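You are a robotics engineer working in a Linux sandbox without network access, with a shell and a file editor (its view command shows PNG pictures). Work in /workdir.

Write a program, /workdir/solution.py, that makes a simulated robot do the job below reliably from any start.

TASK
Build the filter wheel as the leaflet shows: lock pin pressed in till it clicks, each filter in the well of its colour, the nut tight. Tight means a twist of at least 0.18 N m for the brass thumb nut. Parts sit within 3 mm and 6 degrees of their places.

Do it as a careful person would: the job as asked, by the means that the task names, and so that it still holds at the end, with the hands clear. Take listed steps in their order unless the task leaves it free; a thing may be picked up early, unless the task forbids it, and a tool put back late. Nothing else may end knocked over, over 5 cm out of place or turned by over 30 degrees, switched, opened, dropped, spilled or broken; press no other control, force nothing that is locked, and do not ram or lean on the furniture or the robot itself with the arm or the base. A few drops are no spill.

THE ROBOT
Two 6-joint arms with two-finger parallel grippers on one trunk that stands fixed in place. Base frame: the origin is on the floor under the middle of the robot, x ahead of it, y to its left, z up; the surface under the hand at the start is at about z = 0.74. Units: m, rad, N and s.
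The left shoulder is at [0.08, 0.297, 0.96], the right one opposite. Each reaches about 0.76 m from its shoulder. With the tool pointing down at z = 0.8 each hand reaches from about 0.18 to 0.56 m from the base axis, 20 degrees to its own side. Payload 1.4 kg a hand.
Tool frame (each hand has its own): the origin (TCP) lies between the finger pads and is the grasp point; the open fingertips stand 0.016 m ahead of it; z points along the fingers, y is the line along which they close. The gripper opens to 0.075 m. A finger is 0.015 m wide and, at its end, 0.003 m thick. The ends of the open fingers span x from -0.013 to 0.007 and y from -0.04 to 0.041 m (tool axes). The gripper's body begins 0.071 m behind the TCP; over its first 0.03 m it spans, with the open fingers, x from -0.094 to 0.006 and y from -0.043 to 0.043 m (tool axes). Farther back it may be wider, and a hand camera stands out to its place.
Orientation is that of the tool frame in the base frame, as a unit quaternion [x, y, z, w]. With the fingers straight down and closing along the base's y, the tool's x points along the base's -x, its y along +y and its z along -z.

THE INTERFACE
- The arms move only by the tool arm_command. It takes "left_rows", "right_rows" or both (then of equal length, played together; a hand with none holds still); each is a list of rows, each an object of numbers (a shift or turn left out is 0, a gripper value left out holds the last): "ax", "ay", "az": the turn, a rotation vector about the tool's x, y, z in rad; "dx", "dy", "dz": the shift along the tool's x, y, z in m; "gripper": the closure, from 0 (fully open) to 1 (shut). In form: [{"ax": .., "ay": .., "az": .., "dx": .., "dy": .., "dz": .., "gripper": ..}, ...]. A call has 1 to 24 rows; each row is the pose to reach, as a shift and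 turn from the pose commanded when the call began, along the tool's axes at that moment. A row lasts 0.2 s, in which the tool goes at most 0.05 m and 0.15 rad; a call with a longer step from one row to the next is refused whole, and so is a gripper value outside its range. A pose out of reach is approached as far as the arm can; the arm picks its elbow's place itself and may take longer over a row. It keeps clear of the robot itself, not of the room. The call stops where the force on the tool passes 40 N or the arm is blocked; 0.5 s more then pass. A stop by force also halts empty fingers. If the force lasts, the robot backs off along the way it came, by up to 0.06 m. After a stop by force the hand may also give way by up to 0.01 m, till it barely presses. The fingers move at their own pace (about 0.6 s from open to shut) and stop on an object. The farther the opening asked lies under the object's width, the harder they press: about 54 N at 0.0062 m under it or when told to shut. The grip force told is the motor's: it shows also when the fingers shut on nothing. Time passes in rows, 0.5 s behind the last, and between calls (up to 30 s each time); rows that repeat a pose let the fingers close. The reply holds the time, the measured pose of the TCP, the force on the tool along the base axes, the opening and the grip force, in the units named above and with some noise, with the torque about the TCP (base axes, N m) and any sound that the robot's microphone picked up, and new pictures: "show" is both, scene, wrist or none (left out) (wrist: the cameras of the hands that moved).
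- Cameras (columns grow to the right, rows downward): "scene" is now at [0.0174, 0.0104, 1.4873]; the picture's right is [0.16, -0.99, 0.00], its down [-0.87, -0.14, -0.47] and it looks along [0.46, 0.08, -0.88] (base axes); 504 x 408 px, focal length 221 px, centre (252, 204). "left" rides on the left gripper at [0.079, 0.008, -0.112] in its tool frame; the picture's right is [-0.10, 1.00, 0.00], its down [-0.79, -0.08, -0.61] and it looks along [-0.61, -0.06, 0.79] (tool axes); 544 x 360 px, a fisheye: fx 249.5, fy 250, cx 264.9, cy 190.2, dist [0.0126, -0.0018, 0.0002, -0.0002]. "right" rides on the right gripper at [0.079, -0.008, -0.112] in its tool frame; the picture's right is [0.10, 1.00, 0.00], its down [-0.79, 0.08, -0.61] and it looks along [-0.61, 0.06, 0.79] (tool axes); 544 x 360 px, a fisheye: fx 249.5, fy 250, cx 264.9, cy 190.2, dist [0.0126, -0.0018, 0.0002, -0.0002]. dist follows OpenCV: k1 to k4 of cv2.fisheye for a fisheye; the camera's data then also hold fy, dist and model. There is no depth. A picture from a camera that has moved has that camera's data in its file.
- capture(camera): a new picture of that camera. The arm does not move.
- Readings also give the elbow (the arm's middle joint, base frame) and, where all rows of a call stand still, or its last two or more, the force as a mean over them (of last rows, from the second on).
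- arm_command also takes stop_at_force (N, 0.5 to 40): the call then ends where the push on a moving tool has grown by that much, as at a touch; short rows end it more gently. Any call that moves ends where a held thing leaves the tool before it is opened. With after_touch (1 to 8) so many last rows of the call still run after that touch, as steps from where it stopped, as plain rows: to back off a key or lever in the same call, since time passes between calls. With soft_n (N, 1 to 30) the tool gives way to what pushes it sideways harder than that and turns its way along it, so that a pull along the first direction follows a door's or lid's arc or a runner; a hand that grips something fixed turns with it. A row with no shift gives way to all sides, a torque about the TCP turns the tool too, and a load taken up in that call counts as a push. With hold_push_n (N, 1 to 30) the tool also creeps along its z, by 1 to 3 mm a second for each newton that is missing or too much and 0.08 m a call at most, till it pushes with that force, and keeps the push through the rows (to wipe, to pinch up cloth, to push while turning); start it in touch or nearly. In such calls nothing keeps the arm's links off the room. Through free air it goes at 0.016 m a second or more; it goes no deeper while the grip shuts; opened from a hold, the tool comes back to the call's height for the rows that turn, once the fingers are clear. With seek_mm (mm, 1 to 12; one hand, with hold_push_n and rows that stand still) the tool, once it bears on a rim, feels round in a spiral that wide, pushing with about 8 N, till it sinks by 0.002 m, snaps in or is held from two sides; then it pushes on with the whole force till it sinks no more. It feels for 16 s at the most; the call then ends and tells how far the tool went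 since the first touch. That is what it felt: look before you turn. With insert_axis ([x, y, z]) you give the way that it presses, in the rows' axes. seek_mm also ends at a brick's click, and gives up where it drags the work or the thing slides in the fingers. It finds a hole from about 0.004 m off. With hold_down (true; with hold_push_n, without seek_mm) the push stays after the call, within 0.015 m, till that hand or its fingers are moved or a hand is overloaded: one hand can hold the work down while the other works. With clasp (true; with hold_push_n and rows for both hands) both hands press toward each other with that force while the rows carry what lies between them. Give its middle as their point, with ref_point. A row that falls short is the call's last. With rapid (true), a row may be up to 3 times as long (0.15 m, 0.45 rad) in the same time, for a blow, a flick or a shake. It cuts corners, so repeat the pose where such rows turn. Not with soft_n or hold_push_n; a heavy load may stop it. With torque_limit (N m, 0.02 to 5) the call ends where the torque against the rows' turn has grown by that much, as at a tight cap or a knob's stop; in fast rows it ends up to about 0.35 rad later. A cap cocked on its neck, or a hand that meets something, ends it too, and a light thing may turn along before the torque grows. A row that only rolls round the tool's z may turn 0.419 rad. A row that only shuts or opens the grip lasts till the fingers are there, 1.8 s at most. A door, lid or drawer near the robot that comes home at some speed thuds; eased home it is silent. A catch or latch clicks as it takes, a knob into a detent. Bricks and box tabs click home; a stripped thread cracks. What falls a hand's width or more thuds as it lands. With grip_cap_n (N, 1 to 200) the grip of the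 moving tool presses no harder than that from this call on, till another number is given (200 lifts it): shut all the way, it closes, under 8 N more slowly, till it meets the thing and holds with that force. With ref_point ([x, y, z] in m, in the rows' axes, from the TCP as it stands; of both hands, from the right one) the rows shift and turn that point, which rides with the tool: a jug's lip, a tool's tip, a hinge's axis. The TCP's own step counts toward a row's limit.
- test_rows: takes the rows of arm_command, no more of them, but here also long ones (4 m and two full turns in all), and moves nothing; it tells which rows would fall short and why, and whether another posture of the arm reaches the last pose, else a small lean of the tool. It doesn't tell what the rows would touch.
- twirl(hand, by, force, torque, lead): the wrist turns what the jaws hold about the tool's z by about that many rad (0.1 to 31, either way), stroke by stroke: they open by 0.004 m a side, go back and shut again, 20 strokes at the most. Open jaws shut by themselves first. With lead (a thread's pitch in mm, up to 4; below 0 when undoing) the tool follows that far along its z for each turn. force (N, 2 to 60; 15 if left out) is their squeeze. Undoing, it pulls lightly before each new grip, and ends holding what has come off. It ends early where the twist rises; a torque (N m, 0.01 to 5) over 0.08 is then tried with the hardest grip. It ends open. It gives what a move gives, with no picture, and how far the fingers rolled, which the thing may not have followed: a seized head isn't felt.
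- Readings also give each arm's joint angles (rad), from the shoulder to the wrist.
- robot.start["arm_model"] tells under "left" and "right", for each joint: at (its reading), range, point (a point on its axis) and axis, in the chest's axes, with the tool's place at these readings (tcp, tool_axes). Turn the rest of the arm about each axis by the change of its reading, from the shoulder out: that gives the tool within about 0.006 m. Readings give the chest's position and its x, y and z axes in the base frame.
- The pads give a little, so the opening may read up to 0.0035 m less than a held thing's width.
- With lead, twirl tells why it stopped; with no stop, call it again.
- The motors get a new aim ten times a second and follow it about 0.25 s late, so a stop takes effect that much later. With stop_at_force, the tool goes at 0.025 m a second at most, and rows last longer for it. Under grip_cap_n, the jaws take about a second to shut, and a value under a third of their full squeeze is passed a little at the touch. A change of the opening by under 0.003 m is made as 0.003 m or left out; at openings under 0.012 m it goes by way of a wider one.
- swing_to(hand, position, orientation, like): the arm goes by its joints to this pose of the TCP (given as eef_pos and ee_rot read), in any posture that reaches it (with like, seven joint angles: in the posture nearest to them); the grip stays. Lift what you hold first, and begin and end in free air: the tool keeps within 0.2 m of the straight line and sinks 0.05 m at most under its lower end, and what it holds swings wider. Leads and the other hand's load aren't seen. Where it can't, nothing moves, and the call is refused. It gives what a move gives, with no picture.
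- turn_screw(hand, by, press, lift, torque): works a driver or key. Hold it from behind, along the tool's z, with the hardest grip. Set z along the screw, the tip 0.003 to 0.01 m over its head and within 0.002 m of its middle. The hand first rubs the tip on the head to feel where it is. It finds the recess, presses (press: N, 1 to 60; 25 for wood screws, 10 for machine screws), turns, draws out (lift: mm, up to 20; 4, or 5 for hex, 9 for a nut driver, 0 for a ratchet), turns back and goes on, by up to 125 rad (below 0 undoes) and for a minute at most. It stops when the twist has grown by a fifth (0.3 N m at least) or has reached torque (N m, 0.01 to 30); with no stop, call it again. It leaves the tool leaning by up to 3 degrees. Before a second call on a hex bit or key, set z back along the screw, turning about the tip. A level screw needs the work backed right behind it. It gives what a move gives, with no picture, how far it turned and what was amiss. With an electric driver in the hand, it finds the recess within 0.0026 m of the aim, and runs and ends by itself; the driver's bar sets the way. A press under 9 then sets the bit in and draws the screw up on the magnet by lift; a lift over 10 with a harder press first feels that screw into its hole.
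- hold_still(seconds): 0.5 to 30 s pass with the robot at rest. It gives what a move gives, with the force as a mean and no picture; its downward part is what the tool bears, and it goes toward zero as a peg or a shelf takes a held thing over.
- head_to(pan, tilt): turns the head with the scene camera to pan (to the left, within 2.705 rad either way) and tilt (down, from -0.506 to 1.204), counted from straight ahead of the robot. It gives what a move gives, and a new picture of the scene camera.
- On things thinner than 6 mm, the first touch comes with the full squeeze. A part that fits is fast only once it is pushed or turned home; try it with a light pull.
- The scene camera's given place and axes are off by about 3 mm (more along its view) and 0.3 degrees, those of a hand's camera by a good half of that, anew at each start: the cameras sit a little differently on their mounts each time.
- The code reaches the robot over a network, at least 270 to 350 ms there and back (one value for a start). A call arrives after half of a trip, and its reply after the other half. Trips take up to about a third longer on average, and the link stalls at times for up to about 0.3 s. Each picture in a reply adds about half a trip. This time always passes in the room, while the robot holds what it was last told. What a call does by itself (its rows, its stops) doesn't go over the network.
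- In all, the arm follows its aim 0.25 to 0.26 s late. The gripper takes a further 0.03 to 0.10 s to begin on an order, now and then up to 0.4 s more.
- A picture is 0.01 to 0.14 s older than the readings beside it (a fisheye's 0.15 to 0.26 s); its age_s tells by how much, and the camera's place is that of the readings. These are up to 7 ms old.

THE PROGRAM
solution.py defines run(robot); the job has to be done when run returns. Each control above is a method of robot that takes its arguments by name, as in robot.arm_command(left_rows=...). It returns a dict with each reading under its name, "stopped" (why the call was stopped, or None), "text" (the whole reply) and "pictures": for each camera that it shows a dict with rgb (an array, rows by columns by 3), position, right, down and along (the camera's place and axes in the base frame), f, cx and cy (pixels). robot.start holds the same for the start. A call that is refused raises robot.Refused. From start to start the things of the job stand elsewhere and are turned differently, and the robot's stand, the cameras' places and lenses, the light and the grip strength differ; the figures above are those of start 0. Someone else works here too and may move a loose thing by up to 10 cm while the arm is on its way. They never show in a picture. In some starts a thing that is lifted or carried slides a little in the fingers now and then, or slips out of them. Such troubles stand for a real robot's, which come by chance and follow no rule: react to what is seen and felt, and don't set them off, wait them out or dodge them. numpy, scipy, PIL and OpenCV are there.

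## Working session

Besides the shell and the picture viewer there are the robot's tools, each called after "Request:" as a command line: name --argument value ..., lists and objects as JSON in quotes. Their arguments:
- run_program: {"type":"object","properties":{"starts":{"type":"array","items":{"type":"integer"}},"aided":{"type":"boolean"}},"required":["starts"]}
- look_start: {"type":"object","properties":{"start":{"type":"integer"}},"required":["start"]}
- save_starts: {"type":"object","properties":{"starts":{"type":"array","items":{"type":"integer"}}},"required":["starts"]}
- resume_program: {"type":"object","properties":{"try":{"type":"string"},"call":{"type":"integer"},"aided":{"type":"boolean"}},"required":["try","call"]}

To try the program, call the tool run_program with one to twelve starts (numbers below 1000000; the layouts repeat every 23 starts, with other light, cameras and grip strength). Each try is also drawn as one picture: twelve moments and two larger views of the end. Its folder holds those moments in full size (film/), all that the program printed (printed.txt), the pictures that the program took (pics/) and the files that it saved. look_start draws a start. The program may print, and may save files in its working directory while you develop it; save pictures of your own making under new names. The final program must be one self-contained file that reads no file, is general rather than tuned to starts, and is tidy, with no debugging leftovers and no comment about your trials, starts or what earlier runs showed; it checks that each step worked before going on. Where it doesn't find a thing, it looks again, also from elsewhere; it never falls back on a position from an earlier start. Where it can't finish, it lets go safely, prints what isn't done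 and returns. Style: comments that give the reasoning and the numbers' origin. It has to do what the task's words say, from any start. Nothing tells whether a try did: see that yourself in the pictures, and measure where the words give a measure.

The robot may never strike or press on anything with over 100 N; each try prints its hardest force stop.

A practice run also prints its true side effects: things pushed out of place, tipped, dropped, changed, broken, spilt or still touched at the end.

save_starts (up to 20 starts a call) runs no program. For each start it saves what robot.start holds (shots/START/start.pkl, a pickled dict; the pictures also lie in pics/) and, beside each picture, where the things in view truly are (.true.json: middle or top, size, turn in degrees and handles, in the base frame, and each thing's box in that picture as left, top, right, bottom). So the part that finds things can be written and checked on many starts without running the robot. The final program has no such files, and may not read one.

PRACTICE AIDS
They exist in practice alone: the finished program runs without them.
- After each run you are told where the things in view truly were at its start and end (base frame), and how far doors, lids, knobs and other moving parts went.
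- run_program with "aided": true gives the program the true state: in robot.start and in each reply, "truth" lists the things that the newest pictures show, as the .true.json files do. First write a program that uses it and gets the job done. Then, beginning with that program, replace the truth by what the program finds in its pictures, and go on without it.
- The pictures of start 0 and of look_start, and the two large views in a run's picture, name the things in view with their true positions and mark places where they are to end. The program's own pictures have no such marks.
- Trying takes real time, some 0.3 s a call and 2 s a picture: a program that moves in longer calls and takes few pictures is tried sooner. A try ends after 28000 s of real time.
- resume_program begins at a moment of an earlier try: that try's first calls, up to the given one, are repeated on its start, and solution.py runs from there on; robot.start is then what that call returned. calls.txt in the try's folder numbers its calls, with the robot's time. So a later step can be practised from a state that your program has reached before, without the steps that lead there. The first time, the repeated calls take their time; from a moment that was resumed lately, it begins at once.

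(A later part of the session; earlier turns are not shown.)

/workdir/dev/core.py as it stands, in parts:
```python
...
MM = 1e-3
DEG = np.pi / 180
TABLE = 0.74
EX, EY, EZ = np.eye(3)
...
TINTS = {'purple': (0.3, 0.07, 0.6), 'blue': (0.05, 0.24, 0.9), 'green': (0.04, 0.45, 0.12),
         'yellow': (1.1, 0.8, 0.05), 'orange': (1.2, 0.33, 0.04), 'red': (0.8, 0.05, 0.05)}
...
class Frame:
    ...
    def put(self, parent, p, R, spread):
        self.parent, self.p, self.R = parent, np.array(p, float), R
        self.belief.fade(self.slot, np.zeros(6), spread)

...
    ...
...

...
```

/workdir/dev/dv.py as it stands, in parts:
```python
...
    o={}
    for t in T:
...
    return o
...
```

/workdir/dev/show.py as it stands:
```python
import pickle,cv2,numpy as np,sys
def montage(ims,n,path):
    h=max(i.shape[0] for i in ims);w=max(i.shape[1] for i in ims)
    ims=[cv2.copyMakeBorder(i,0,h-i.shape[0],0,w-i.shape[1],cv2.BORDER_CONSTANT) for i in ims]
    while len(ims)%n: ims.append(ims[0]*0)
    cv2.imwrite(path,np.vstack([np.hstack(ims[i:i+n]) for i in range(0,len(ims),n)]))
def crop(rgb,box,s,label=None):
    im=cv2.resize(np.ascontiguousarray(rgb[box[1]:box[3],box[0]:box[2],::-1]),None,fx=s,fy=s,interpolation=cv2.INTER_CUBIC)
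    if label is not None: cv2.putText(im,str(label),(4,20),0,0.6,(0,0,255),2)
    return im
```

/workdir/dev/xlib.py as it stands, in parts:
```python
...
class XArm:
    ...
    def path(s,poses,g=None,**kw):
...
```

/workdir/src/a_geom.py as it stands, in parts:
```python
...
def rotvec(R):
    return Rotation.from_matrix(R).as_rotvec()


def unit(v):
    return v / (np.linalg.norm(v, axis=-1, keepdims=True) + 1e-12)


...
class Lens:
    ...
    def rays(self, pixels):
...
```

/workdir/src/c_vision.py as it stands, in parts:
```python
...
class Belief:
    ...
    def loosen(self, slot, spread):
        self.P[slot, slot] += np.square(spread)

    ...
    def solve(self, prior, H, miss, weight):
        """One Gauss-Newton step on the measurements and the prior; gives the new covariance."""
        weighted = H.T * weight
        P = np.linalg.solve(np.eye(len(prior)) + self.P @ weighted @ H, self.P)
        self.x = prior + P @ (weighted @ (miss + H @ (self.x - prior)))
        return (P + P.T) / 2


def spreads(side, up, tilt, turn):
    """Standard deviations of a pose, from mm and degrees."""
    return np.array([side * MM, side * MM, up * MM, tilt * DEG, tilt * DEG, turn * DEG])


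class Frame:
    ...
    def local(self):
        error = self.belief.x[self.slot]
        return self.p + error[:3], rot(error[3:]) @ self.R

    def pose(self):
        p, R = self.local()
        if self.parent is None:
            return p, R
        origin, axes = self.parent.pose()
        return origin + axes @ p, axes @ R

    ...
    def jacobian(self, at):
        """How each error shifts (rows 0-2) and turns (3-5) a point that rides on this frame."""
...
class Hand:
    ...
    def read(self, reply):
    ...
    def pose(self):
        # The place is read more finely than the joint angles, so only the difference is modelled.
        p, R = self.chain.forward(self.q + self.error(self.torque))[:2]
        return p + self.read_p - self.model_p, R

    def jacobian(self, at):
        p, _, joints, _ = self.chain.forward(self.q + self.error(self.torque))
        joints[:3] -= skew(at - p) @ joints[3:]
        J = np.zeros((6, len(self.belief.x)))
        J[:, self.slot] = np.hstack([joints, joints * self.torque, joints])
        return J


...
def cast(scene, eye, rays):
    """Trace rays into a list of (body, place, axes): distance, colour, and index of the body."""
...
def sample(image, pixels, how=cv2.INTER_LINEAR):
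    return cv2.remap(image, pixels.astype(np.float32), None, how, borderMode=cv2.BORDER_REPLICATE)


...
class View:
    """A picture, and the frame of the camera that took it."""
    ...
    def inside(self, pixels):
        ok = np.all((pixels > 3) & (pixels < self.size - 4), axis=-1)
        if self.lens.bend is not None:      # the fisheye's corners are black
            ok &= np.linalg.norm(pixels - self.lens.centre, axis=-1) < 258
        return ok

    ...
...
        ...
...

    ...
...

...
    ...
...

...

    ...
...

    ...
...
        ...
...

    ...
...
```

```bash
        return (moved[:, 1:] - moved[:, :1]).transpose(0, 2, 1) / 1e-5

    def sensitivity(self, body, points, slopes):
        """How the belief's errors move points of a body along directions of the picture."""
        origin = body.pose()[0]
        relative = body.jacobian(origin) - self.camera.jacobian(origin)
        return np.hstack([slopes, np.cross(points - origin, slopes)]) @ relative

    def template(self, scene, k):
        """Render the scene's k-th body with a rim of its surroundings.

        Gives the pixel grid, features, weights, and the share of the body that can be seen."""
        body, p, R = scene[k]
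        eye = self.camera.pose()[0]
        ring = np.vstack([curve[0] for curve in Tube(DARK, body.span / MM, 0, 0).curves(body.span / 2)
                          if curve[4] == 'top'])
        middle = p + R @ body.middle
        toward = unit(middle - eye)
        across = unit(np.cross(toward, self.camera.pose()[1][:, 0]))
        outline = self.project(middle + ring[:, :1] * across * 1.15 + ring[:, 1:2] * np.cross(toward, across) * 1.15)
        low, high = np.maximum(outline.min(0) - 3, -30), np.minimum(outline.max(0) + 3, self.size + 30)
        if np.any(high - low < 6) or toward @ self.camera.pose()[1][:, 2] < 0:
            return None
        step = max(1, int(np.ceil(max(high - low) / 64)))
        grid = np.stack(np.meshgrid(*[np.arange(int(a), b, step) for a, b in zip(low, high)]), -1)
        rays = self.rays(grid.reshape(-1, 2))
        _, colour, owner = cast(scene, eye, rays)
        colour, owner = colour.reshape(*grid.shape[:2], 3), owner.reshape(grid.shape[:2])
        usable = self.inside(grid) & ~np.isnan(colour[..., 0])
        own = (owner == k) & usable
        whole = np.sum(cast(scene[k:k + 1], eye, rays)[2] == 0)
        if own.sum() < 12:
            return None
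        rim = 2 * int(np.clip(0.15 * np.sqrt(own.sum()), 2, 4)) + 1
        weight = cv2.dilate(own.astype(np.uint8), np.ones((rim, rim))) * usable
        hand = np.isin(owner, [i for i, thing in enumerate(scene) if thing[0].name == 'hand'])
        weight *= 1 - cv2.dilate(hand.astype(np.uint8), np.ones((3, 3)))
        looks = features(cv2.GaussianBlur(np.nan_to_num(colour), (0, 0), 0.7))
        return grid, looks, weight.astype(np.float32), own.sum() / whole

    def match(self, grid, looks, weight, reach):
        """Agreement (-1 to 1) of a template with the picture, for each shift up to reach px."""
        step = grid[0, 1, 0] - grid[0, 0, 0]
        count = int(np.ceil(reach / step))
        spans = [grid[0, 0, i] + step * np.arange(-count, grid.shape[1 - i] + count) for i in (0, 1)]
        patch = sample(self.features, np.stack(np.meshgrid(*spans), -1))
        weight = weight / (weight.sum() + 1e-6)
        looks = looks - np.tensordot(weight, looks, 2)

        def mean(image, kernel=weight):
            return cv2.matchTemplate(image, kernel, cv2.TM_CCORR)

        variance = mean(np.sum(patch ** 2, axis=2)) - sum(mean(plane) ** 2 for plane in cv2.split(patch))
        own = np.sum(weight * np.sum(looks ** 2, axis=2))
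        agreement = 2 * mean(patch, looks * weight[..., None]) / (variance + own + 1e-3)
        shifts = step * np.arange(-count, count + 1)
        return agreement, np.stack(np.meshgrid(shifts, shifts), -1)

    def edges(self, scene, k):
        """Points on the visible edges of the scene's k-th body, in its own axes, with their
        tangents and the step in colour to be expected across them."""
        body, p, R = scene[k]
        eye = self.camera.pose()[0]
        origin = (eye - p) @ R
        pixel = max(np.linalg.norm(body.middle - origin), 0.12) / self.lens.f[0]
        found = []
        for j, solid in enumerate(body.solids):
            for points, tangents, outward, rounding, name in solid.curves(4 * pixel):
                sight = unit(points - origin)
                side = unit(np.cross(sight, tangents))
                if outward is None:     # a wall's outline: where the line of sight grazes it
                    back = rounding / np.linalg.norm(np.cross(points - origin, tangents), axis=1)[:, None]
                    side = side * np.sqrt(np.maximum(1 - back ** 2, 0)) - back * np.cross(tangents, side)
                else:                   # a rounded edge: its outline if it has one, else its middle
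                    facing = np.sum(side * outward, axis=1, keepdims=True)
                    side = np.where(np.abs(facing) > 0.7, side * np.sign(facing), outward)
                slack = np.full((len(points), 1), 0 if outward is None else rounding)
                found.append(np.hstack([points + rounding * side, tangents, slack]))
                self.tags += [(body.name, j, name)] * len(points)
        points, tangents, slack = np.split(np.vstack(found), [3, 6], axis=1)
        world = p + points @ R.T
        pixels, normals, _ = self.across(world, tangents @ R.T)
        aside = normals * (1.2 + 0.5 * slack / pixel)
        depth, colour, _ = cast(scene, eye, self.rays(np.vstack([pixels, pixels - aside, pixels + aside])))
        _, before, after = np.split(colour, 3)
        contrast = np.linalg.norm(np.sqrt(after) - np.sqrt(before), axis=1)
        keep = depth[:len(points)] > np.linalg.norm(world - eye, axis=1) - 1.5 * MM - 1.5 * slack[:, 0]
        keep &= self.inside(pixels) & (contrast > 0.2)
        self.tags = [t for t, ok in zip(self.tags, keep) if ok]
        return points[keep], tangents[keep], unit(after - before)[keep]

    def across(self, points, tangents):
        """Pixels of edge points, the edge's normals there, and pixels per metre along those."""
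        slopes = self.slopes(points)
        normals = unit(np.einsum('nij,nj->ni', slopes, tangents))[:, ::-1] * [-1, 1]
        return self.project(points), normals, np.einsum('ni,nij->nj', normals, slopes)

    def measure(self, body, points, tangents, steps, reach):
        """Find the edges within reach px: sensitivities, misses in px, and trust (0 to 1)."""
        p, R = body.pose()
        world = p + points @ R.T
        pixels, normals, slopes = self.across(world, tangents @ R.T)
        offsets = np.arange(-reach - 1, reach + 1.01, 0.25)
        track = pixels[:, None] + offsets[:, None] * normals[:, None]
        along = (normals[:, ::-1] * [-1, 1])[:, None]
        profile = sum(sample(self.light, track + k * along, cv2.INTER_CUBIC) for k in (-1, 0, 1)) / 3
        rise = np.einsum('nsc,nc->ns', profile[:, 4:] - profile[:, :-4], steps)
        before, peak, after = rise[:, :-2], rise[:, 1:-1], rise[:, 2:]
        offsets = offsets[3:-3]
        score = np.where((peak >= before) & (peak > after), peak, 0) * np.exp(-(offsets / reach) ** 2)
        best = np.arange(len(points)), score.argmax(1)
        a, b, c = before[best], peak[best], after[best]
        miss = offsets[best[1]] + 0.125 * np.clip((a - c) / (a - 2 * b + c - 1e-9), -1, 1)
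        # Grain grows about as the root of the brightness.
        strength = np.maximum(b, 0) * (score[best] > 0) / np.sqrt(np.abs(profile).mean((1, 2)) + 0.02)
        return self.sensitivity(body, world, slopes), miss, np.clip(strength / 0.25 - 0.2, 0, 1)


class World:
    """The parts, the hands and the cameras, as far as the pictures have shown them."""

    LYING = spreads(10, 0.1, 0.1, 10)       # on the table, place known roughly

    def __init__(self, start):
        self.belief = Belief()
        self.table = Frame(self.belief, None, TABLE * EZ, np.eye(3), spreads(0, 2, 0, 0))
        self.head = Frame(self.belief, None, np.zeros(3), np.eye(3), np.zeros(6))
        self.hands = {side: Hand(self.belief, start, side) for side in ('left', 'right')}
        self.parts = {name: Body(self.belief, name) for name in SHAPES}

    def head_view(self, picture):
        self.head.put(None, picture['position'], camera_axes(picture), spreads(3, 4, 0.3, 0.3))
        return View(picture, self.head)

    def scene(self, view=None):
        things = [part for part in self.parts.values() if part.known]
        if view is not None and view.camera.parent is not None:
            things.append(view.camera.parent)
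        return [(thing, *thing.pose()) for thing in things]

    @staticmethod
    def resting(name, place, yaw):
        """A part's pose on the table; the pin lies on the side of its head."""
        if name != 'pin':
            return np.array([*place[:2], 0]), rot(yaw * EZ)
        R = rot(yaw * EZ) @ rot(-90 * DEG * EY)
        return np.array([*place[:2], 7 * MM]) - R @ SHAPES['pin'][0].middle, R

    def lay(self, part, place, yaw):
        part.put(self.table, *self.resting(part.name, place, yaw), self.LYING)
        part.known, part.loose = True, self.LYING

    def candidates(self, view, part, low, high, others=()):
        """Search a rectangle of the table for a part: a list of (agreement, place, yaw)."""
        eye, top = view.camera.pose()[0], self.table.pose()[0]
        height = top[2] + part.middle[2] * (part.name != 'pin') + 7 * MM * (part.name == 'pin')
        yaws = np.arange(0, 360, 10 if part.name in ('lamp', 'turret', 'pin') else 360) * DEG

        def template(place, yaw):
            p, R = self.resting(part.name, place, yaw)
            return view.template([(part, p + top, R), *others], 0)

        def peaks(place, drawn, reach, count):
            agreement, shifts = view.match(*drawn[:3], reach)
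            tops = (agreement == cv2.dilate(agreement, np.ones((5, 5)))) & (agreement > 0.25)
            order = np.argsort(-agreement[tops])[:count]
            rays = view.rays(view.project(np.array([*place[:2], height])) + shifts[tops][order])
            return zip(agreement[tops][order], eye + rays * (height - eye[2]) / rays[:, 2:])

        # A part looks much the same over a tile that is a quarter of its distance wide.
        tile = 0.25 * np.linalg.norm(np.r_[(low + high) / 2, height] - eye)
        counts = np.ceil((high - low) / tile).astype(int)
        rough = []
        for index in np.ndindex(*counts):
            place = low + (np.array(index) + 0.5) * (high - low) / counts
            drawn = [d for d in (template(place, yaw) for yaw in yaws[::3]) if d is not None]
            drawn = [d for d in drawn if d[0].shape == drawn[0][0].shape]
            if drawn:
                blend = drawn[0][0], np.mean([d[1] for d in drawn], 0), np.max([d[2] for d in drawn], 0)
                scale = np.abs(view.slopes(np.array([[*place, height]]))[0, :, :2]).sum(1).max()
                rough += [(score, spot) for score, spot in peaks(place, blend, 0.55 * tile * scale, 3)
                          if np.all((spot[:2] > low) & (spot[:2] < high))]
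        found, tried = [], []
        for _, spot in sorted(rough, key=lambda entry: -entry[0]):
            if len(tried) < (3 if len(yaws) > 1 else 6) and all(
                    np.linalg.norm(spot - old) > part.span for old in tried):
                tried.append(spot)
                drawn = [(template(spot, yaw), yaw) for yaw in yaws]
                fits = [(*peak, yaw) for d, yaw in drawn if d is not None
                        for peak in peaks(spot, d, 0.12 * np.ptp(d[0][0, :, 0]) + 2, 1)]
                found += [max(fits, key=lambda fit: fit[0])] if fits else []
        return sorted(found, key=lambda entry: -entry[0])

    def survey(self, view, low, high):
        """Find the parts not yet known in a rectangle of the table, the clearest first."""
        offers = [(*entry, part) for part in self.parts.values() if not part.known
                  for entry in self.candidates(view, part, low, high)]
        self.offers = offers
        for agreement, place, yaw, part in sorted(offers, key=lambda offer: -offer[0]):
            taken = any(solid.gap(((place - p) @ R)[None])[0] < 4 * MM
                        for body, p, R in self.scene() for solid in body.solids)
            if agreement > 0.4 and not part.known and not taken:
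                self.lay(part, place, yaw)
        return self.observe(view)

    def observe(self, view):
        """Bring the belief into line with a picture.

        Gives each part's agreement with it, for the parts that should be in plain view."""
        belief, scene = self.belief, self.scene(view)
        agreements, spotted = {}, {}
        for k, (body, p, R) in enumerate(scene):
            drawn = None if body.name == 'hand' else view.template(scene, k)
            if drawn is None or drawn[3] < 0.3:
                continue
            centre = (p + R @ body.middle)[None]
            H = view.sensitivity(body, np.repeat(centre, 2, 0), view.slopes(centre)[0])
            free = H[:, body.slot] * body.loose
            sigma = np.sqrt(np.linalg.eigvalsh(H @ belief.P @ H.T)[-1])
            agreement, shifts = view.match(*drawn[:3], min(3 * sigma + 0.5 * np.linalg.norm(free) + 4, 70))
            best = np.unravel_index(agreement.argmax(), agreement.shape)
            agreements[body.name] = agreement[best]
            if agreement[best] > 0.5:
                step = shifts[0, 1, 0] - shifts[0, 0, 0]
                spotted[body] = H, shifts[best], 0.6 * step + 0.1 * np.linalg.norm(shifts[best]) + 0.3
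        self.sort_out(spotted)
        prior = belief.x.copy()
        if spotted:
            H, miss, sigma = (np.concatenate([entry[i] * np.ones((2, 1) if i == 0 else 2)
                                              for entry in spotted.values()]) for i in range(3))
            belief.solve(prior, H, miss, sigma ** -2.0)
        bodies = list(spotted) + [thing[0] for thing in scene if thing[0].name == 'hand']
        P = belief.P
        for reaches in ((5, 3.5), (2.5, 2, 1.5)):
            scene, outlines, self.tags = self.scene(view), {}, {}
            for k, (body, _, _) in enumerate(scene):
                if body in bodies:
                    view.tags = []
                    outline = view.edges(scene, k)
                    if len(outline[0]) >= 6:
                        outlines[body], self.tags[body] = outline, view.tags
            for reach in reaches if outlines else ():
                rows, self.last = [], {}
                for body, outline in outlines.items():
                    H, miss, trust = view.measure(body, *outline, reach)
                    self.last[body] = outline, miss, trust
                    # The errors along one outline hang together: it counts as 12 to 30 points.
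                    share = min(1, (30 if body.span > 0.06 else 12) / len(miss))
                    rows.append((H, miss, share * trust / (0.3 ** 2 + (0.9 * miss / reach) ** 2)))
                P = belief.solve(prior, *map(np.concatenate, zip(*rows)))
        belief.P = P
        return agreements

    def sort_out(self, spotted):
        """A part found where the others don't allow it has been moved: free its place."""
        freed = []
        while spotted:
            bodies = list(spotted)
            H = np.vstack([spotted[body][0] for body in bodies])
            miss = np.concatenate([spotted[body][1] for body in bodies])
            noise = np.repeat([spotted[body][2] ** 2 for body in bodies], 2)
            inverse = np.linalg.inv(H @ self.belief.P @ H.T + np.diag(noise))
            pull = (inverse @ miss).reshape(-1, 2)
            odd = [v @ np.linalg.solve(inverse[2 * i:2 * i + 2, 2 * i:2 * i + 2], v) for i, v in enumerate(pull)]
            if max(odd) < 11:       # chi-square with two degrees of freedom, 99.6 %
                return
            body = bodies[int(np.argmax(odd))]
            if body in freed:
                del spotted[body]
            else:
                freed.append(body)
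                self.belief.loosen(body.slot, body.loose)

E
cat > build.sh <<'E'
#!/bin/bash
# concatenates the sources into dev/core.py
cd /workdir && cat src/[a-z]_*.py > dev/core.py
E
chmod +x build.sh && ./build.sh
cat > dev/dv.py <<'E'
import sys,pickle,time; sys.path.insert(0,'/workdir/dev')
from core import *
from show import montage
np.set_printoptions(linewidth=200,suppress=True,precision=2)
NAMES={'filter viewer lamp':'lamp','filter turret':'turret','brass collar':'collar','opal diffuser':'diffuser','lock pin':'pin','pin holder':'holder','keeper ring':'keeper','thick washer':'washer','brass thumb nut':'nut',**{c+' filter cell':c for c in TINTS}}
def truth(T):
    o={}
    for t in T:
        if t['name'] in NAMES:
            n=NAMES[t['name']]; c=np.array(t['centre'],float)
            if n=='turret': c=c-polar(.01,t['yaw']*DEG)
            o[n]=dict(c=c,yaw=t['yaw'],tilt=t['tilt'],z=t['foot_top_z'])
    return o
MID=dict(lamp=52,turret=17,collar=7,diffuser=6,pin=17,holder=10,keeper=7,washer=5,nut=7.5,**{c:8 for c in TINTS})
def centre(b): return b.point(MID[b.name]*MM*EZ)
def overlay(W,view,rgb,s=2,label=None):
    im=cv2.resize(np.ascontiguousarray(rgb[...,::-1]),None,fx=s,fy=s,interpolation=cv2.INTER_CUBIC)
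    for b,(o,miss,trust) in getattr(W,'last',{}).items():
        p,R=b.pose()
        for u,m,t in zip(view.project(p+o[0]@R.T),miss,trust):
            c=(255,0,0) if t<.3 else (0,255,0) if abs(m)<.6 else (0,0,255)
            x,y=np.round((u+.5)*s-.5).astype(int); cv2.circle(im,(int(x),int(y)),1 if s>2 else 0,c,-1)
    if label: cv2.putText(im,str(label),(4,20),0,0.6,(0,0,255),2)
    return im
E
cat > tmp/t1.py <<'E'
import sys; sys.path.insert(0,'dev')
from dv import *
ims=[]
for s in map(int,sys.argv[1:]):
    D=pickle.load(open(f'runs/008_start{s}/log.pkl','rb')); W=World(D['start']); h=D['heads'][0]; T=truth(h['truth'])
    t=time.time(); v=W.head_view(h['pic']); a=W.survey(v,np.array([.25,-.45]),np.array([.8,.65])); print('start',s,'t %.1f'%(time.time()-t))
    for n,b in W.parts.items():
        o=[(round(float(x[0]),2),int(np.linalg.norm(x[1][:2]-T[n]['c'][:2])*1e3)) for x in W.offers if x[3] is b]
        print('  ',n,b.known and (centre(b)-T[n]['c'])*1e3,'%.2f'%a.get(n,0),o[:4],b.known and n in('lamp','turret') and np.round(wrap(heading(b.pose()[1][:,0])-T[n]['yaw']*DEG)/DEG,1))
    ims.append(overlay(W,v,h['pic']['rgb'],3)[400:900,100:1300])
montage(ims,1,'tmp/a.png')
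E
export OMP_NUM_THREADS=1; python tmp/t1.py 1 2
```

```text
start 1 t 4.0
   lamp [2.76 3.57 0.32] 0.88 [(0.87, 5), (0.4, 326), (0.36, 276)] -0.3
   turret [3.12 4.39 0.32] 0.66 [(0.66, 9), (0.31, 273), (0.3, 439)] -0.1
   collar [2.14 4.4  0.32] 0.92 [(0.92, 4), (0.73, 481), (0.63, 323), (0.62, 73)] False
   diffuser [1.61 2.97 0.32] 0.61 [(0.62, 5), (0.43, 410), (0.43, 461), (0.43, 441)] False
   pin [3.84 6.3  0.32] 0.89 [(0.89, 2), (0.64, 68), (0.59, 372)] False
   holder [2.78 5.1  0.32] 0.96 [(0.96, 5), (0.61, 559), (0.6, 729), (0.56, 696)] False
   purple [2.04 2.69 0.32] 0.93 [(0.93, 2), (0.69, 294), (0.65, 204), (0.53, 235)] False
   blue [1.01 2.03 0.32] 0.92 [(0.92, 1), (0.76, 298), (0.69, 174), (0.49, 560)] False
   green [0.37 1.36 0.32] 0.94 [(0.94, 0), (0.65, 175), (0.54, 420), (0.54, 248)] False
   yellow [2.04 1.82 0.32] 0.88 [(0.88, 2), (0.88, 104), (0.84, 165), (0.7, 328)] False
   orange [1.65 1.73 0.32] 0.90 [(0.9, 0), (0.87, 428), (0.85, 217), (0.81, 167)] False
   red [4.66 3.29 0.32] 0.93 [(0.93, 3), (0.83, 425), (0.68, 407), (0.67, 322)] False
   keeper [0.81 2.89 0.32] 0.95 [(0.95, 4), (0.6, 449), (0.52, 489), (0.42, 194)] False
   washer [421.76 190.22   0.32] 0.43 [(0.59, 206), (0.43, 462), (0.42, 5), (0.42, 200)] False
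   nut [0.73 1.7  0.82] 0.85 [(0.86, 487), (0.85, 2), (0.78, 414), (0.77, 219)] False
start 2 t 4.2
   lamp [-0.21  0.11 -0.42] 0.89 [(0.89, 3), (0.33, 311), (0.27, 405)] 0.2
   turret [-4.12  0.27 -0.41] 0.61 [(0.61, 1), (0.34, 338), (0.27, 232)] -0.1
   collar [-3.23  1.1  -0.41] 0.87 [(0.87, 7), (0.83, 804), (0.65, 310), (0.58, 585)] False
   diffuser [-2.72 -0.08 -0.41] 0.51 [(0.7, 545), (0.51, 3), (0.49, 404), (0.47, 381)] False
   pin [-2.79 -0.47 -0.41] 0.90 [(0.9, 3), (0.62, 311), (0.56, 534)] False
   holder [-3.89 -0.23 -0.41] 0.93 [(0.93, 4), (0.64, 642), (0.6, 612), (0.54, 596)] False
   purple [ 2.01  0.19 -0.41] 0.84 [(0.84, 5), (0.72, 217), (0.61, 265), (0.52, 540)] False
   blue [ 1.35  0.36 -0.41] 0.91 [(0.91, 2), (0.71, 216), (0.65, 80), (0.47, 541)] False
   green [ 0.13 -0.66 -0.41] 0.91 [(0.91, 0), (0.68, 75), (0.57, 689), (0.56, 152)] False
   yellow [ 1.62 -0.11 -0.41] 0.84 [(0.84, 2), (0.83, 105), (0.77, 191), (0.68, 157)] False
   orange [ 0.61  0.29 -0.41] 0.88 [(0.88, 3), (0.85, 64), (0.79, 216), (0.77, 100)] False
   red [ 0.14  0.15 -0.41] 0.93 [(0.93, 1), (0.79, 60), (0.75, 210), (0.67, 606)] False
   keeper [ 1.5  -1.89 -0.41] 0.94 [(0.94, 0), (0.53, 676), (0.48, 509), (0.44, 546)] False
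   washer [-0.03 -0.46 -0.41] 0.76 [(0.76, 0), (0.48, 536), (0.47, 548), (0.45, 564)] False
   nut [ 1.14 -0.79  0.09] 0.93 [(0.93, 0), (0.83, 803), (0.74, 215), (0.71, 209)] False
```

```bash
cd /workdir && ls src dev
```

```text
dev:
__pycache__
core.py
dv.py
edge.py
show.py
xlib.py

src:
a_geom.py
b_shapes.py
c_vision.py
```

View /workdir/tmp/a.png

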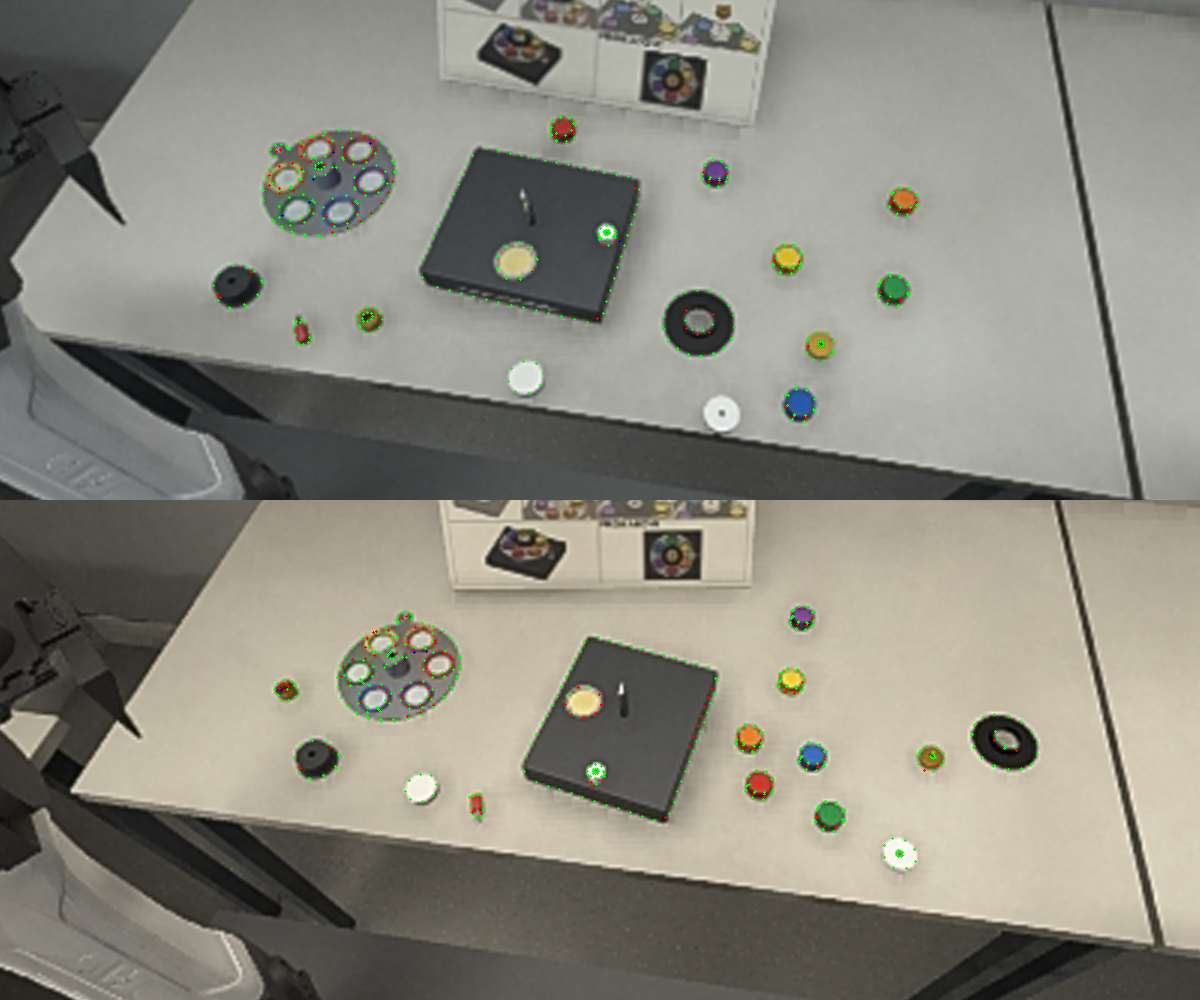

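```bash
cd /workdir && cat > tmp/t2.py <<'E'
import sys; sys.path.insert(0,'dev')
from dv import *
import collections
ims=[]; REC=[]; COL=collections.defaultdict(list); AG=collections.defaultdict(list); INN=[]
verbose='-v' in sys.argv
for s in [int(a) for a in sys.argv[1:] if a[0]!='-']:
    D=pickle.load(open(f'runs/008_start{s}/log.pkl','rb')); W=World(D['start']); h=D['heads'][0]; T=truth(h['truth'])
    for n,b in W.parts.items():
        c=T[n]['c'].copy(); yaw=T[n]['yaw']*DEG
        if n=='pin':
            best=max(W.candidates(W.head_view(h['pic']),b,c[:2]-.02,c[:2]+.02),key=lambda e:e[0]); c,yaw=best[1],best[2]
        W.lay(b,c,yaw)
    v=W.head_view(h['pic']); W.observe(v)
    for i,l in enumerate(D['log']):
        H=W.hands[l['hand']]; H.read(l['read']); v=View(l['pic'],H.camera); T=truth(l['read']['truth'])
        p0,R0=H.pose(); t=time.time(); a=W.observe(v); t=time.time()-t; p1,R1=H.pose()
        e={n:(centre(W.parts[n])-T[n]['c'])*1e3 for n in a if n in T}
        good=[n for n in e if a[n]>.5]
        inn=np.r_[(p1-p0)*1e3,rotvec(R1@R0.T)/DEG]
        if l['tag']!='survey': INN.append(inn)
        if verbose: print(s,i,l['hand'][0],l['tag'][:8],'%.1fs'%t,inn,'err',np.sqrt(np.mean([e[n]**2 for n in good],0)) if good else None,{n:round(float(x),2) for n,x in a.items() if x<.6})
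        for n,x in a.items():
            if n in e and np.linalg.norm(e[n])<8: AG[n].append(x)
        ims.append(overlay(W,v,l['pic']['rgb'],2,f'{s} {i}'))
        eye=H.camera.pose()[0]
        for b,(o,miss,trust) in W.last.items():
            if b.name=='hand': continue
            p,R=b.pose(); w=p+o[0]@R.T; _,_,sl=v.across(w,o[1]@R.T); sl=sl@R
            for tag,pt,g,m,tr in zip(W.tags[b],o[0],sl,miss,trust):
                so=b.solids[tag[1]]
                rad=unit((pt-so.at)*[1,1,0]) if isinstance(so,Tube) else np.eye(3)[np.argmax(np.abs(pt[:2])/[.102,.088])]*np.sign(pt)
                REC.append((('cell' if tag[0] in TINTS else tag[0],min(tag[1],3) if tag[0]=='turret' else tag[1],tag[2]),g@rad*MM,g[2]*MM,m,tr,np.linalg.norm(g)*MM))
        sc=W.scene(v)
        for k,(b,p,R) in enumerate(sc):
            if b.name=='hand' or a.get(b.name,0)<.5: continue
            d=v.template(sc,k)
            if d is None: continue
            g=d[0].reshape(-1,2); _,col,own=cast(sc,eye,v.rays(g)); col=col.reshape(*d[0].shape[:2],3); own=own.reshape(d[0].shape[:2]); obs=sample(v.light,d[0])
            tb=(own==-1)&v.inside(d[0]); tb=cv2.erode(tb.astype(np.uint8),np.ones((3,3)))>0
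            if tb.sum()<20: continue
            wt=np.median(obs[tb],0)
            for cname in {tuple(so.colour) for so in b.solids}:
                for kind,lo,hi in(('top',.99,1.01),('side',.6,.64)):
                    m=(own==k)&np.all((col>=np.array(cname)*lo)&(col<=np.array(cname)*hi),-1)&v.inside(d[0]); m=cv2.erode(m.astype(np.uint8),np.ones((3,3)))>0
                    if m.sum()>3: COL[b.name,cname,kind].append(np.median(obs[m],0)/wt)
    print(s,'final',np.array([(centre(b)-truth(D['log'][-1]['read']['truth']).get(n,truth(h['truth'])[n])['c'])*1e3 for n,b in W.parts.items()]).round(0).T[:2])
    for H in W.hands.values(): print('   ',W.belief.x[H.slot][:12]*1e3,W.belief.x[H.camera.slot]*1e3)
print('innov rms',np.sqrt(np.mean(np.square(INN),0)))
pickle.dump((REC,dict(COL),dict(AG)),open('tmp/rec.pkl','wb'))
for k in range(0,min(len(ims),24),4): montage(ims[k:k+4],2,f'tmp/o{k//4}.png')
E
export OMP_NUM_THREADS=1; python tmp/t2.py 2 -v
```

```text
2 0 l survey 0.2s [-0.66  1.55  0.54 -1.66 -1.33 -0.1 ] err [1.09 0.86 0.51] {}
2 1 l survey 0.2s [ 0.53  0.2   1.17  0.39 -0.41  0.21] err [1.19 0.86 0.49] {}
2 2 l survey 0.2s [-0.68 -2.25 -0.14  0.51  0.07 -0.14] err [3.32 1.83 0.49] {}
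2 3 l survey 0.3s [ 0.24  0.77  0.43  0.42  0.04 -0.12] err [2.77 1.39 0.34] {'diffuser': 0.56}
2 4 l survey 0.2s [ 0.33 -0.07 -2.14  0.39 -0.05 -0.04] err [3.73 2.27 0.36] {}
2 5 l survey 0.1s [ 0.77 -0.28  0.93  0.21 -0.22 -0.19] err [4.06 2.24 0.5 ] {}
2 6 l opal dif 0.2s [ 0.15 -0.85 -0.68 -0.35 -0.23 -0.03] err [3.34 1.39 1.34] {}
2 7 l brass co 0.1s [ 0.7  -1.92  0.17 -0.41 -0.22  0.18] err [1.64 0.53 1.5 ] {}
2 8 l filter t 0.1s [ 0.78 -0.59  0.36  0.06 -0.16 -0.19] err [1.51 0.51 1.54] {'turret': 0.51}
2 9 l lock pin 0.3s [ 0.01  0.76 -0.24  0.1   0.05  0.  ] err [2.71 1.53 1.66] {'diffuser': 0.58}
2 10 l pin hold 0.1s [ 0.34 -1.01  0.15 -0.37 -0.18  0.15] err [1.65 0.58 1.8 ] {}
2 11 r survey 0.2s [ 1.22 -4.07 -0.91 -1.11  2.96  3.05] err [1.74 3.36 2.14] {}
2 12 r survey 0.2s [-3.66 -7.17 -1.81 -0.62  0.32 -0.43] err [2.75 6.43 1.9 ] {'yellow': 0.48}
2 13 r survey 0.2s [-1.65 -1.37  0.67  0.22  0.29 -0.01] err [2.59 7.27 1.87] {}
2 14 r survey 0.2s [-0.37 -4.29  0.55 -0.43 -0.11 -0.04] err [4.45 7.53 1.8 ] {}
2 15 r survey 0.2s [ 0.5  -4.2   0.81 -0.22  0.17 -0.25] err [3.47 9.29 2.02] {'diffuser': 0.48}
2 16 r survey 0.1s [-0.06 -1.17 -0.71  0.11  0.14 -0.06] err [ 3.51 10.32  2.12] {}
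2 17 r red filt 0.2s [ 0.49 -1.33  1.46 -0.25 -0.24 -0.13] err [4.83 9.23 1.72] {'diffuser': 0.42, 'green': 0.48}
2 18 r orange f 0.2s [-1.42  0.06  0.21 -0.11  0.18  0.17] err [ 4.77 11.16  1.45] {'diffuser': 0.41, 'red': 0.45}
2 19 r yellow f 0.2s [ 0.28 -0.21 -0.5   0.13  0.06  0.04] err [ 4.38 12.13  1.5 ] {'blue': 0.41}
2 20 r green fi 0.2s [ 0.61 -1.31  0.26 -0.19  0.03 -0.14] err [ 7.02 10.01  1.21] {'diffuser': 0.4}
2 21 r blue fil 0.2s [-0.37  1.3   0.84  0.03 -0.11  0.09] err [ 6.37 10.61  1.16] {'diffuser': 0.42}
2 22 r purple f 0.1s [-0.61  2.02  0.15  0.17  0.03  0.09] err [ 5.24 15.18  1.14] {}
2 23 r keeper r 0.1s [ 0.36  0.9  -0.65  0.15 -0.03 -0.11] err [ 8.18 13.48  0.87] {}
2 24 r thick wa 0.2s [-0.25 -1.21 -0.34 -0.11  0.11 -0.01] err [6.65 9.75 0.83] {'diffuser': 0.53, 'washer': 0.56}
2 25 r brass th 0.2s [-0.02  1.68  0.52  0.03 -0.06  0.07] err [ 8.19 10.93  0.69] {'nut': 0.59}
2 final [[ -2.   3.   6.   2.   1.   5.  -6.  -7.  -8.  -6.  -6.  -6. -12. -10. -10.]
 [-10. -11.  -9.  -7.  -7.  -7. -16. -11. -10. -14. -11. -10. -14.  -9. -12.]]
    [ 11.5  -16.29   3.91  -5.85 -26.51 -13.76   0.     1.31  -0.13   4.59   7.21  -0.04] [ 1.78  0.76 -1.33 -1.62  0.19  0.9 ]
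    [-18.17  11.38 -31.53  58.59  23.37 -52.19   0.     0.03   4.03   8.49   3.18   0.05] [-0.11  1.33  1.61  0.53  3.93 -1.89]
innov rms [0.58 1.22 0.58 0.21 0.14 0.12]
```

```bash
cd /workdir && cat > tmp/t3.py <<'E'
import sys; sys.path.insert(0,'dev')
from dv import *
import collections
ims=[]; REC=[]; COL=collections.defaultdict(list); AG=collections.defaultdict(list); POSES=[]
for s in [int(a) for a in sys.argv[1:] if a[0]!='-']:
    D=pickle.load(open(f'runs/008_start{s}/log.pkl','rb')); W=World(D['start']); h=D['heads'][0]; T=truth(h['truth']); T0=T
    W.table.put(None,TABLE*EZ,np.eye(3),np.zeros(6))
    for n,b in W.parts.items():
        c=T[n]['c'].copy(); yaw=T[n]['yaw']*DEG
        if n=='pin':
            best=max(W.candidates(W.head_view(h['pic']),b,c[:2]-.02,c[:2]+.02),key=lambda e:e[0]); c,yaw=best[1],best[2]
        W.lay(b,c,yaw)
        if n!='pin': b.put(W.table,b.p,b.R,spreads(.3,.02,.02,.3))
    for i,l in enumerate(D['log']):
        H=W.hands[l['hand']]; H.read(l['read']); v=View(l['pic'],H.camera); T=truth(l['read']['truth'])
        for n in T:
            b=W.parts[n]
            if n!='pin' and np.linalg.norm(centre(b)-T[n]['c'])>.003: b.put(W.table,*W.resting(n,T[n]['c'],T[n]['yaw']*DEG),spreads(.3,.02,.02,.3))
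        W.belief.loosen(H.slot[12:],np.full(6,.01))
        a=W.observe(v); p1,R1=H.pose(); Jc=H.camera.jacobian(H.camera.pose()[0])
        POSES.append(dict(s=s,side=H.side,q=H.q,chain=H.chain,read_p=H.read_p,p=p1,R=R1,cam=H.camera.pose(),cov=Jc@W.belief.P@Jc.T,mount=H.camera.local(),tag=l['tag'],cmd=l['cmd']))
        for n,x in a.items(): AG[n].append(x)
        ims.append(overlay(W,v,l['pic']['rgb'],2,f'{s} {i}'))
        eye=H.camera.pose()[0]
        for b,(o,miss,trust) in W.last.items():
            if b.name=='hand': continue
            p,R=b.pose(); w=p+o[0]@R.T; _,_,sl=v.across(w,o[1]@R.T); sl=sl@R
            for tag,pt,g,m,tr in zip(W.tags[b],o[0],sl,miss,trust):
                so=b.solids[tag[1]]
                rad=unit((pt-so.at)*[1,1,0]) if isinstance(so,Tube) else np.eye(3)[np.argmax(np.abs(pt[:2])/[.102,.088])]*np.sign(pt)
                REC.append((('cell' if tag[0] in TINTS else tag[0],min(tag[1],3) if tag[0]=='turret' else tag[1],tag[2]),g@rad*MM,g[2]*MM,m,tr,np.linalg.norm(g)*MM))
        sc=W.scene(v)
        for k,(b,p,R) in enumerate(sc):
            if b.name=='hand' or a.get(b.name,0)<.45: continue
            d=v.template(sc,k)
            if d is None: continue
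            g=d[0].reshape(-1,2); _,col,own=cast(sc,eye,v.rays(g)); col=col.reshape(*d[0].shape[:2],3); own=own.reshape(d[0].shape[:2]); obs=sample(v.light,d[0])
            tb=(own==-1)&v.inside(d[0])&(d[2]>0)
            if tb.sum()<20: continue
            wt=np.percentile(obs[tb],65,axis=0)
            for cname in {tuple(so.colour) for so in b.solids}:
                for kind,lo,hi in(('top',.99,1.01),('side',.6,.64)):
                    m=(own==k)&np.all((col>=np.array(cname)*lo)&(col<=np.array(cname)*hi),-1)&v.inside(d[0]); m=cv2.erode(m.astype(np.uint8),np.ones((3,3)))>0
                    if m.sum()>3: COL[b.name,tuple(map(float,cname)),kind].append(np.median(obs[m],0)/wt)
pickle.dump((REC,dict(COL),dict(AG),POSES),open('tmp/rec.pkl','wb'))
for k in range(0,min(len(ims),24),4): montage(ims[k:k+4],2,f'tmp/o{k//4}.png')
E
cat > tmp/rep.py <<'E'
import sys; sys.path.insert(0,'dev')
from dv import *
import collections
REC,COL,AG,_=pickle.load(open('tmp/rec.pkl','rb'))
G=collections.defaultdict(list)
for r in REC: G[r[0]].append(r[1:])
for k in sorted(G,key=str):
    X=np.array(G[k]); X0=X; X=X[(X[:,3]>.5)&(X[:,4]>.9)]
    if len(X)<30: print(k,'few',len(X0)); continue
    w=np.ones(len(X))
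    for _ in range(5):
        A=X[:,:2]; c=np.linalg.solve(A.T@(A*w[:,None])+np.eye(2)*.02*w.sum()/10,A.T@(w*X[:,2])); r=X[:,2]-A@c; w=1/(1+(r/.4)**2)
    print(k,len(X),'trust %.2f'%X0[:,3].mean(),'dr %.2f dz %.2f'%tuple(c),'mad %.2f -> %.2f'%(np.median(abs(X[:,2]))*1.48,np.median(abs(r))*1.48))
if '-c' in sys.argv:
  for k in COL: X=np.array(COL[k]); print(k,len(X),np.median(X,0).round(3).tolist(),np.std(np.log(X.sum(1))).round(2))
print({n:np.percentile(x,[2,10,50]).round(2).tolist() for n,x in AG.items()})
E
export OMP_NUM_THREADS=1; python tmp/t3.py 1 2 3 4 5 6 7 8; python tmp/rep.py -c
```

```text
Traceback (most recent call last):
  File "/workdir/tmp/t3.py", line 11, in <module>
    best=max(W.candidates(W.head_view(h['pic']),b,c[:2]-.02,c[:2]+.02),key=lambda e:e[0]); c,yaw=best[1],best[2]
ValueError: max() iterable argument is empty
Traceback (most recent call last):
  File "/workdir/tmp/rep.py", line 4, in <module>
    REC,COL,AG,_=pickle.load(open('tmp/rec.pkl','rb'))
    ^^^^^^^^^^^^
ValueError: not enough values to unpack (expected 4, got 3)
```

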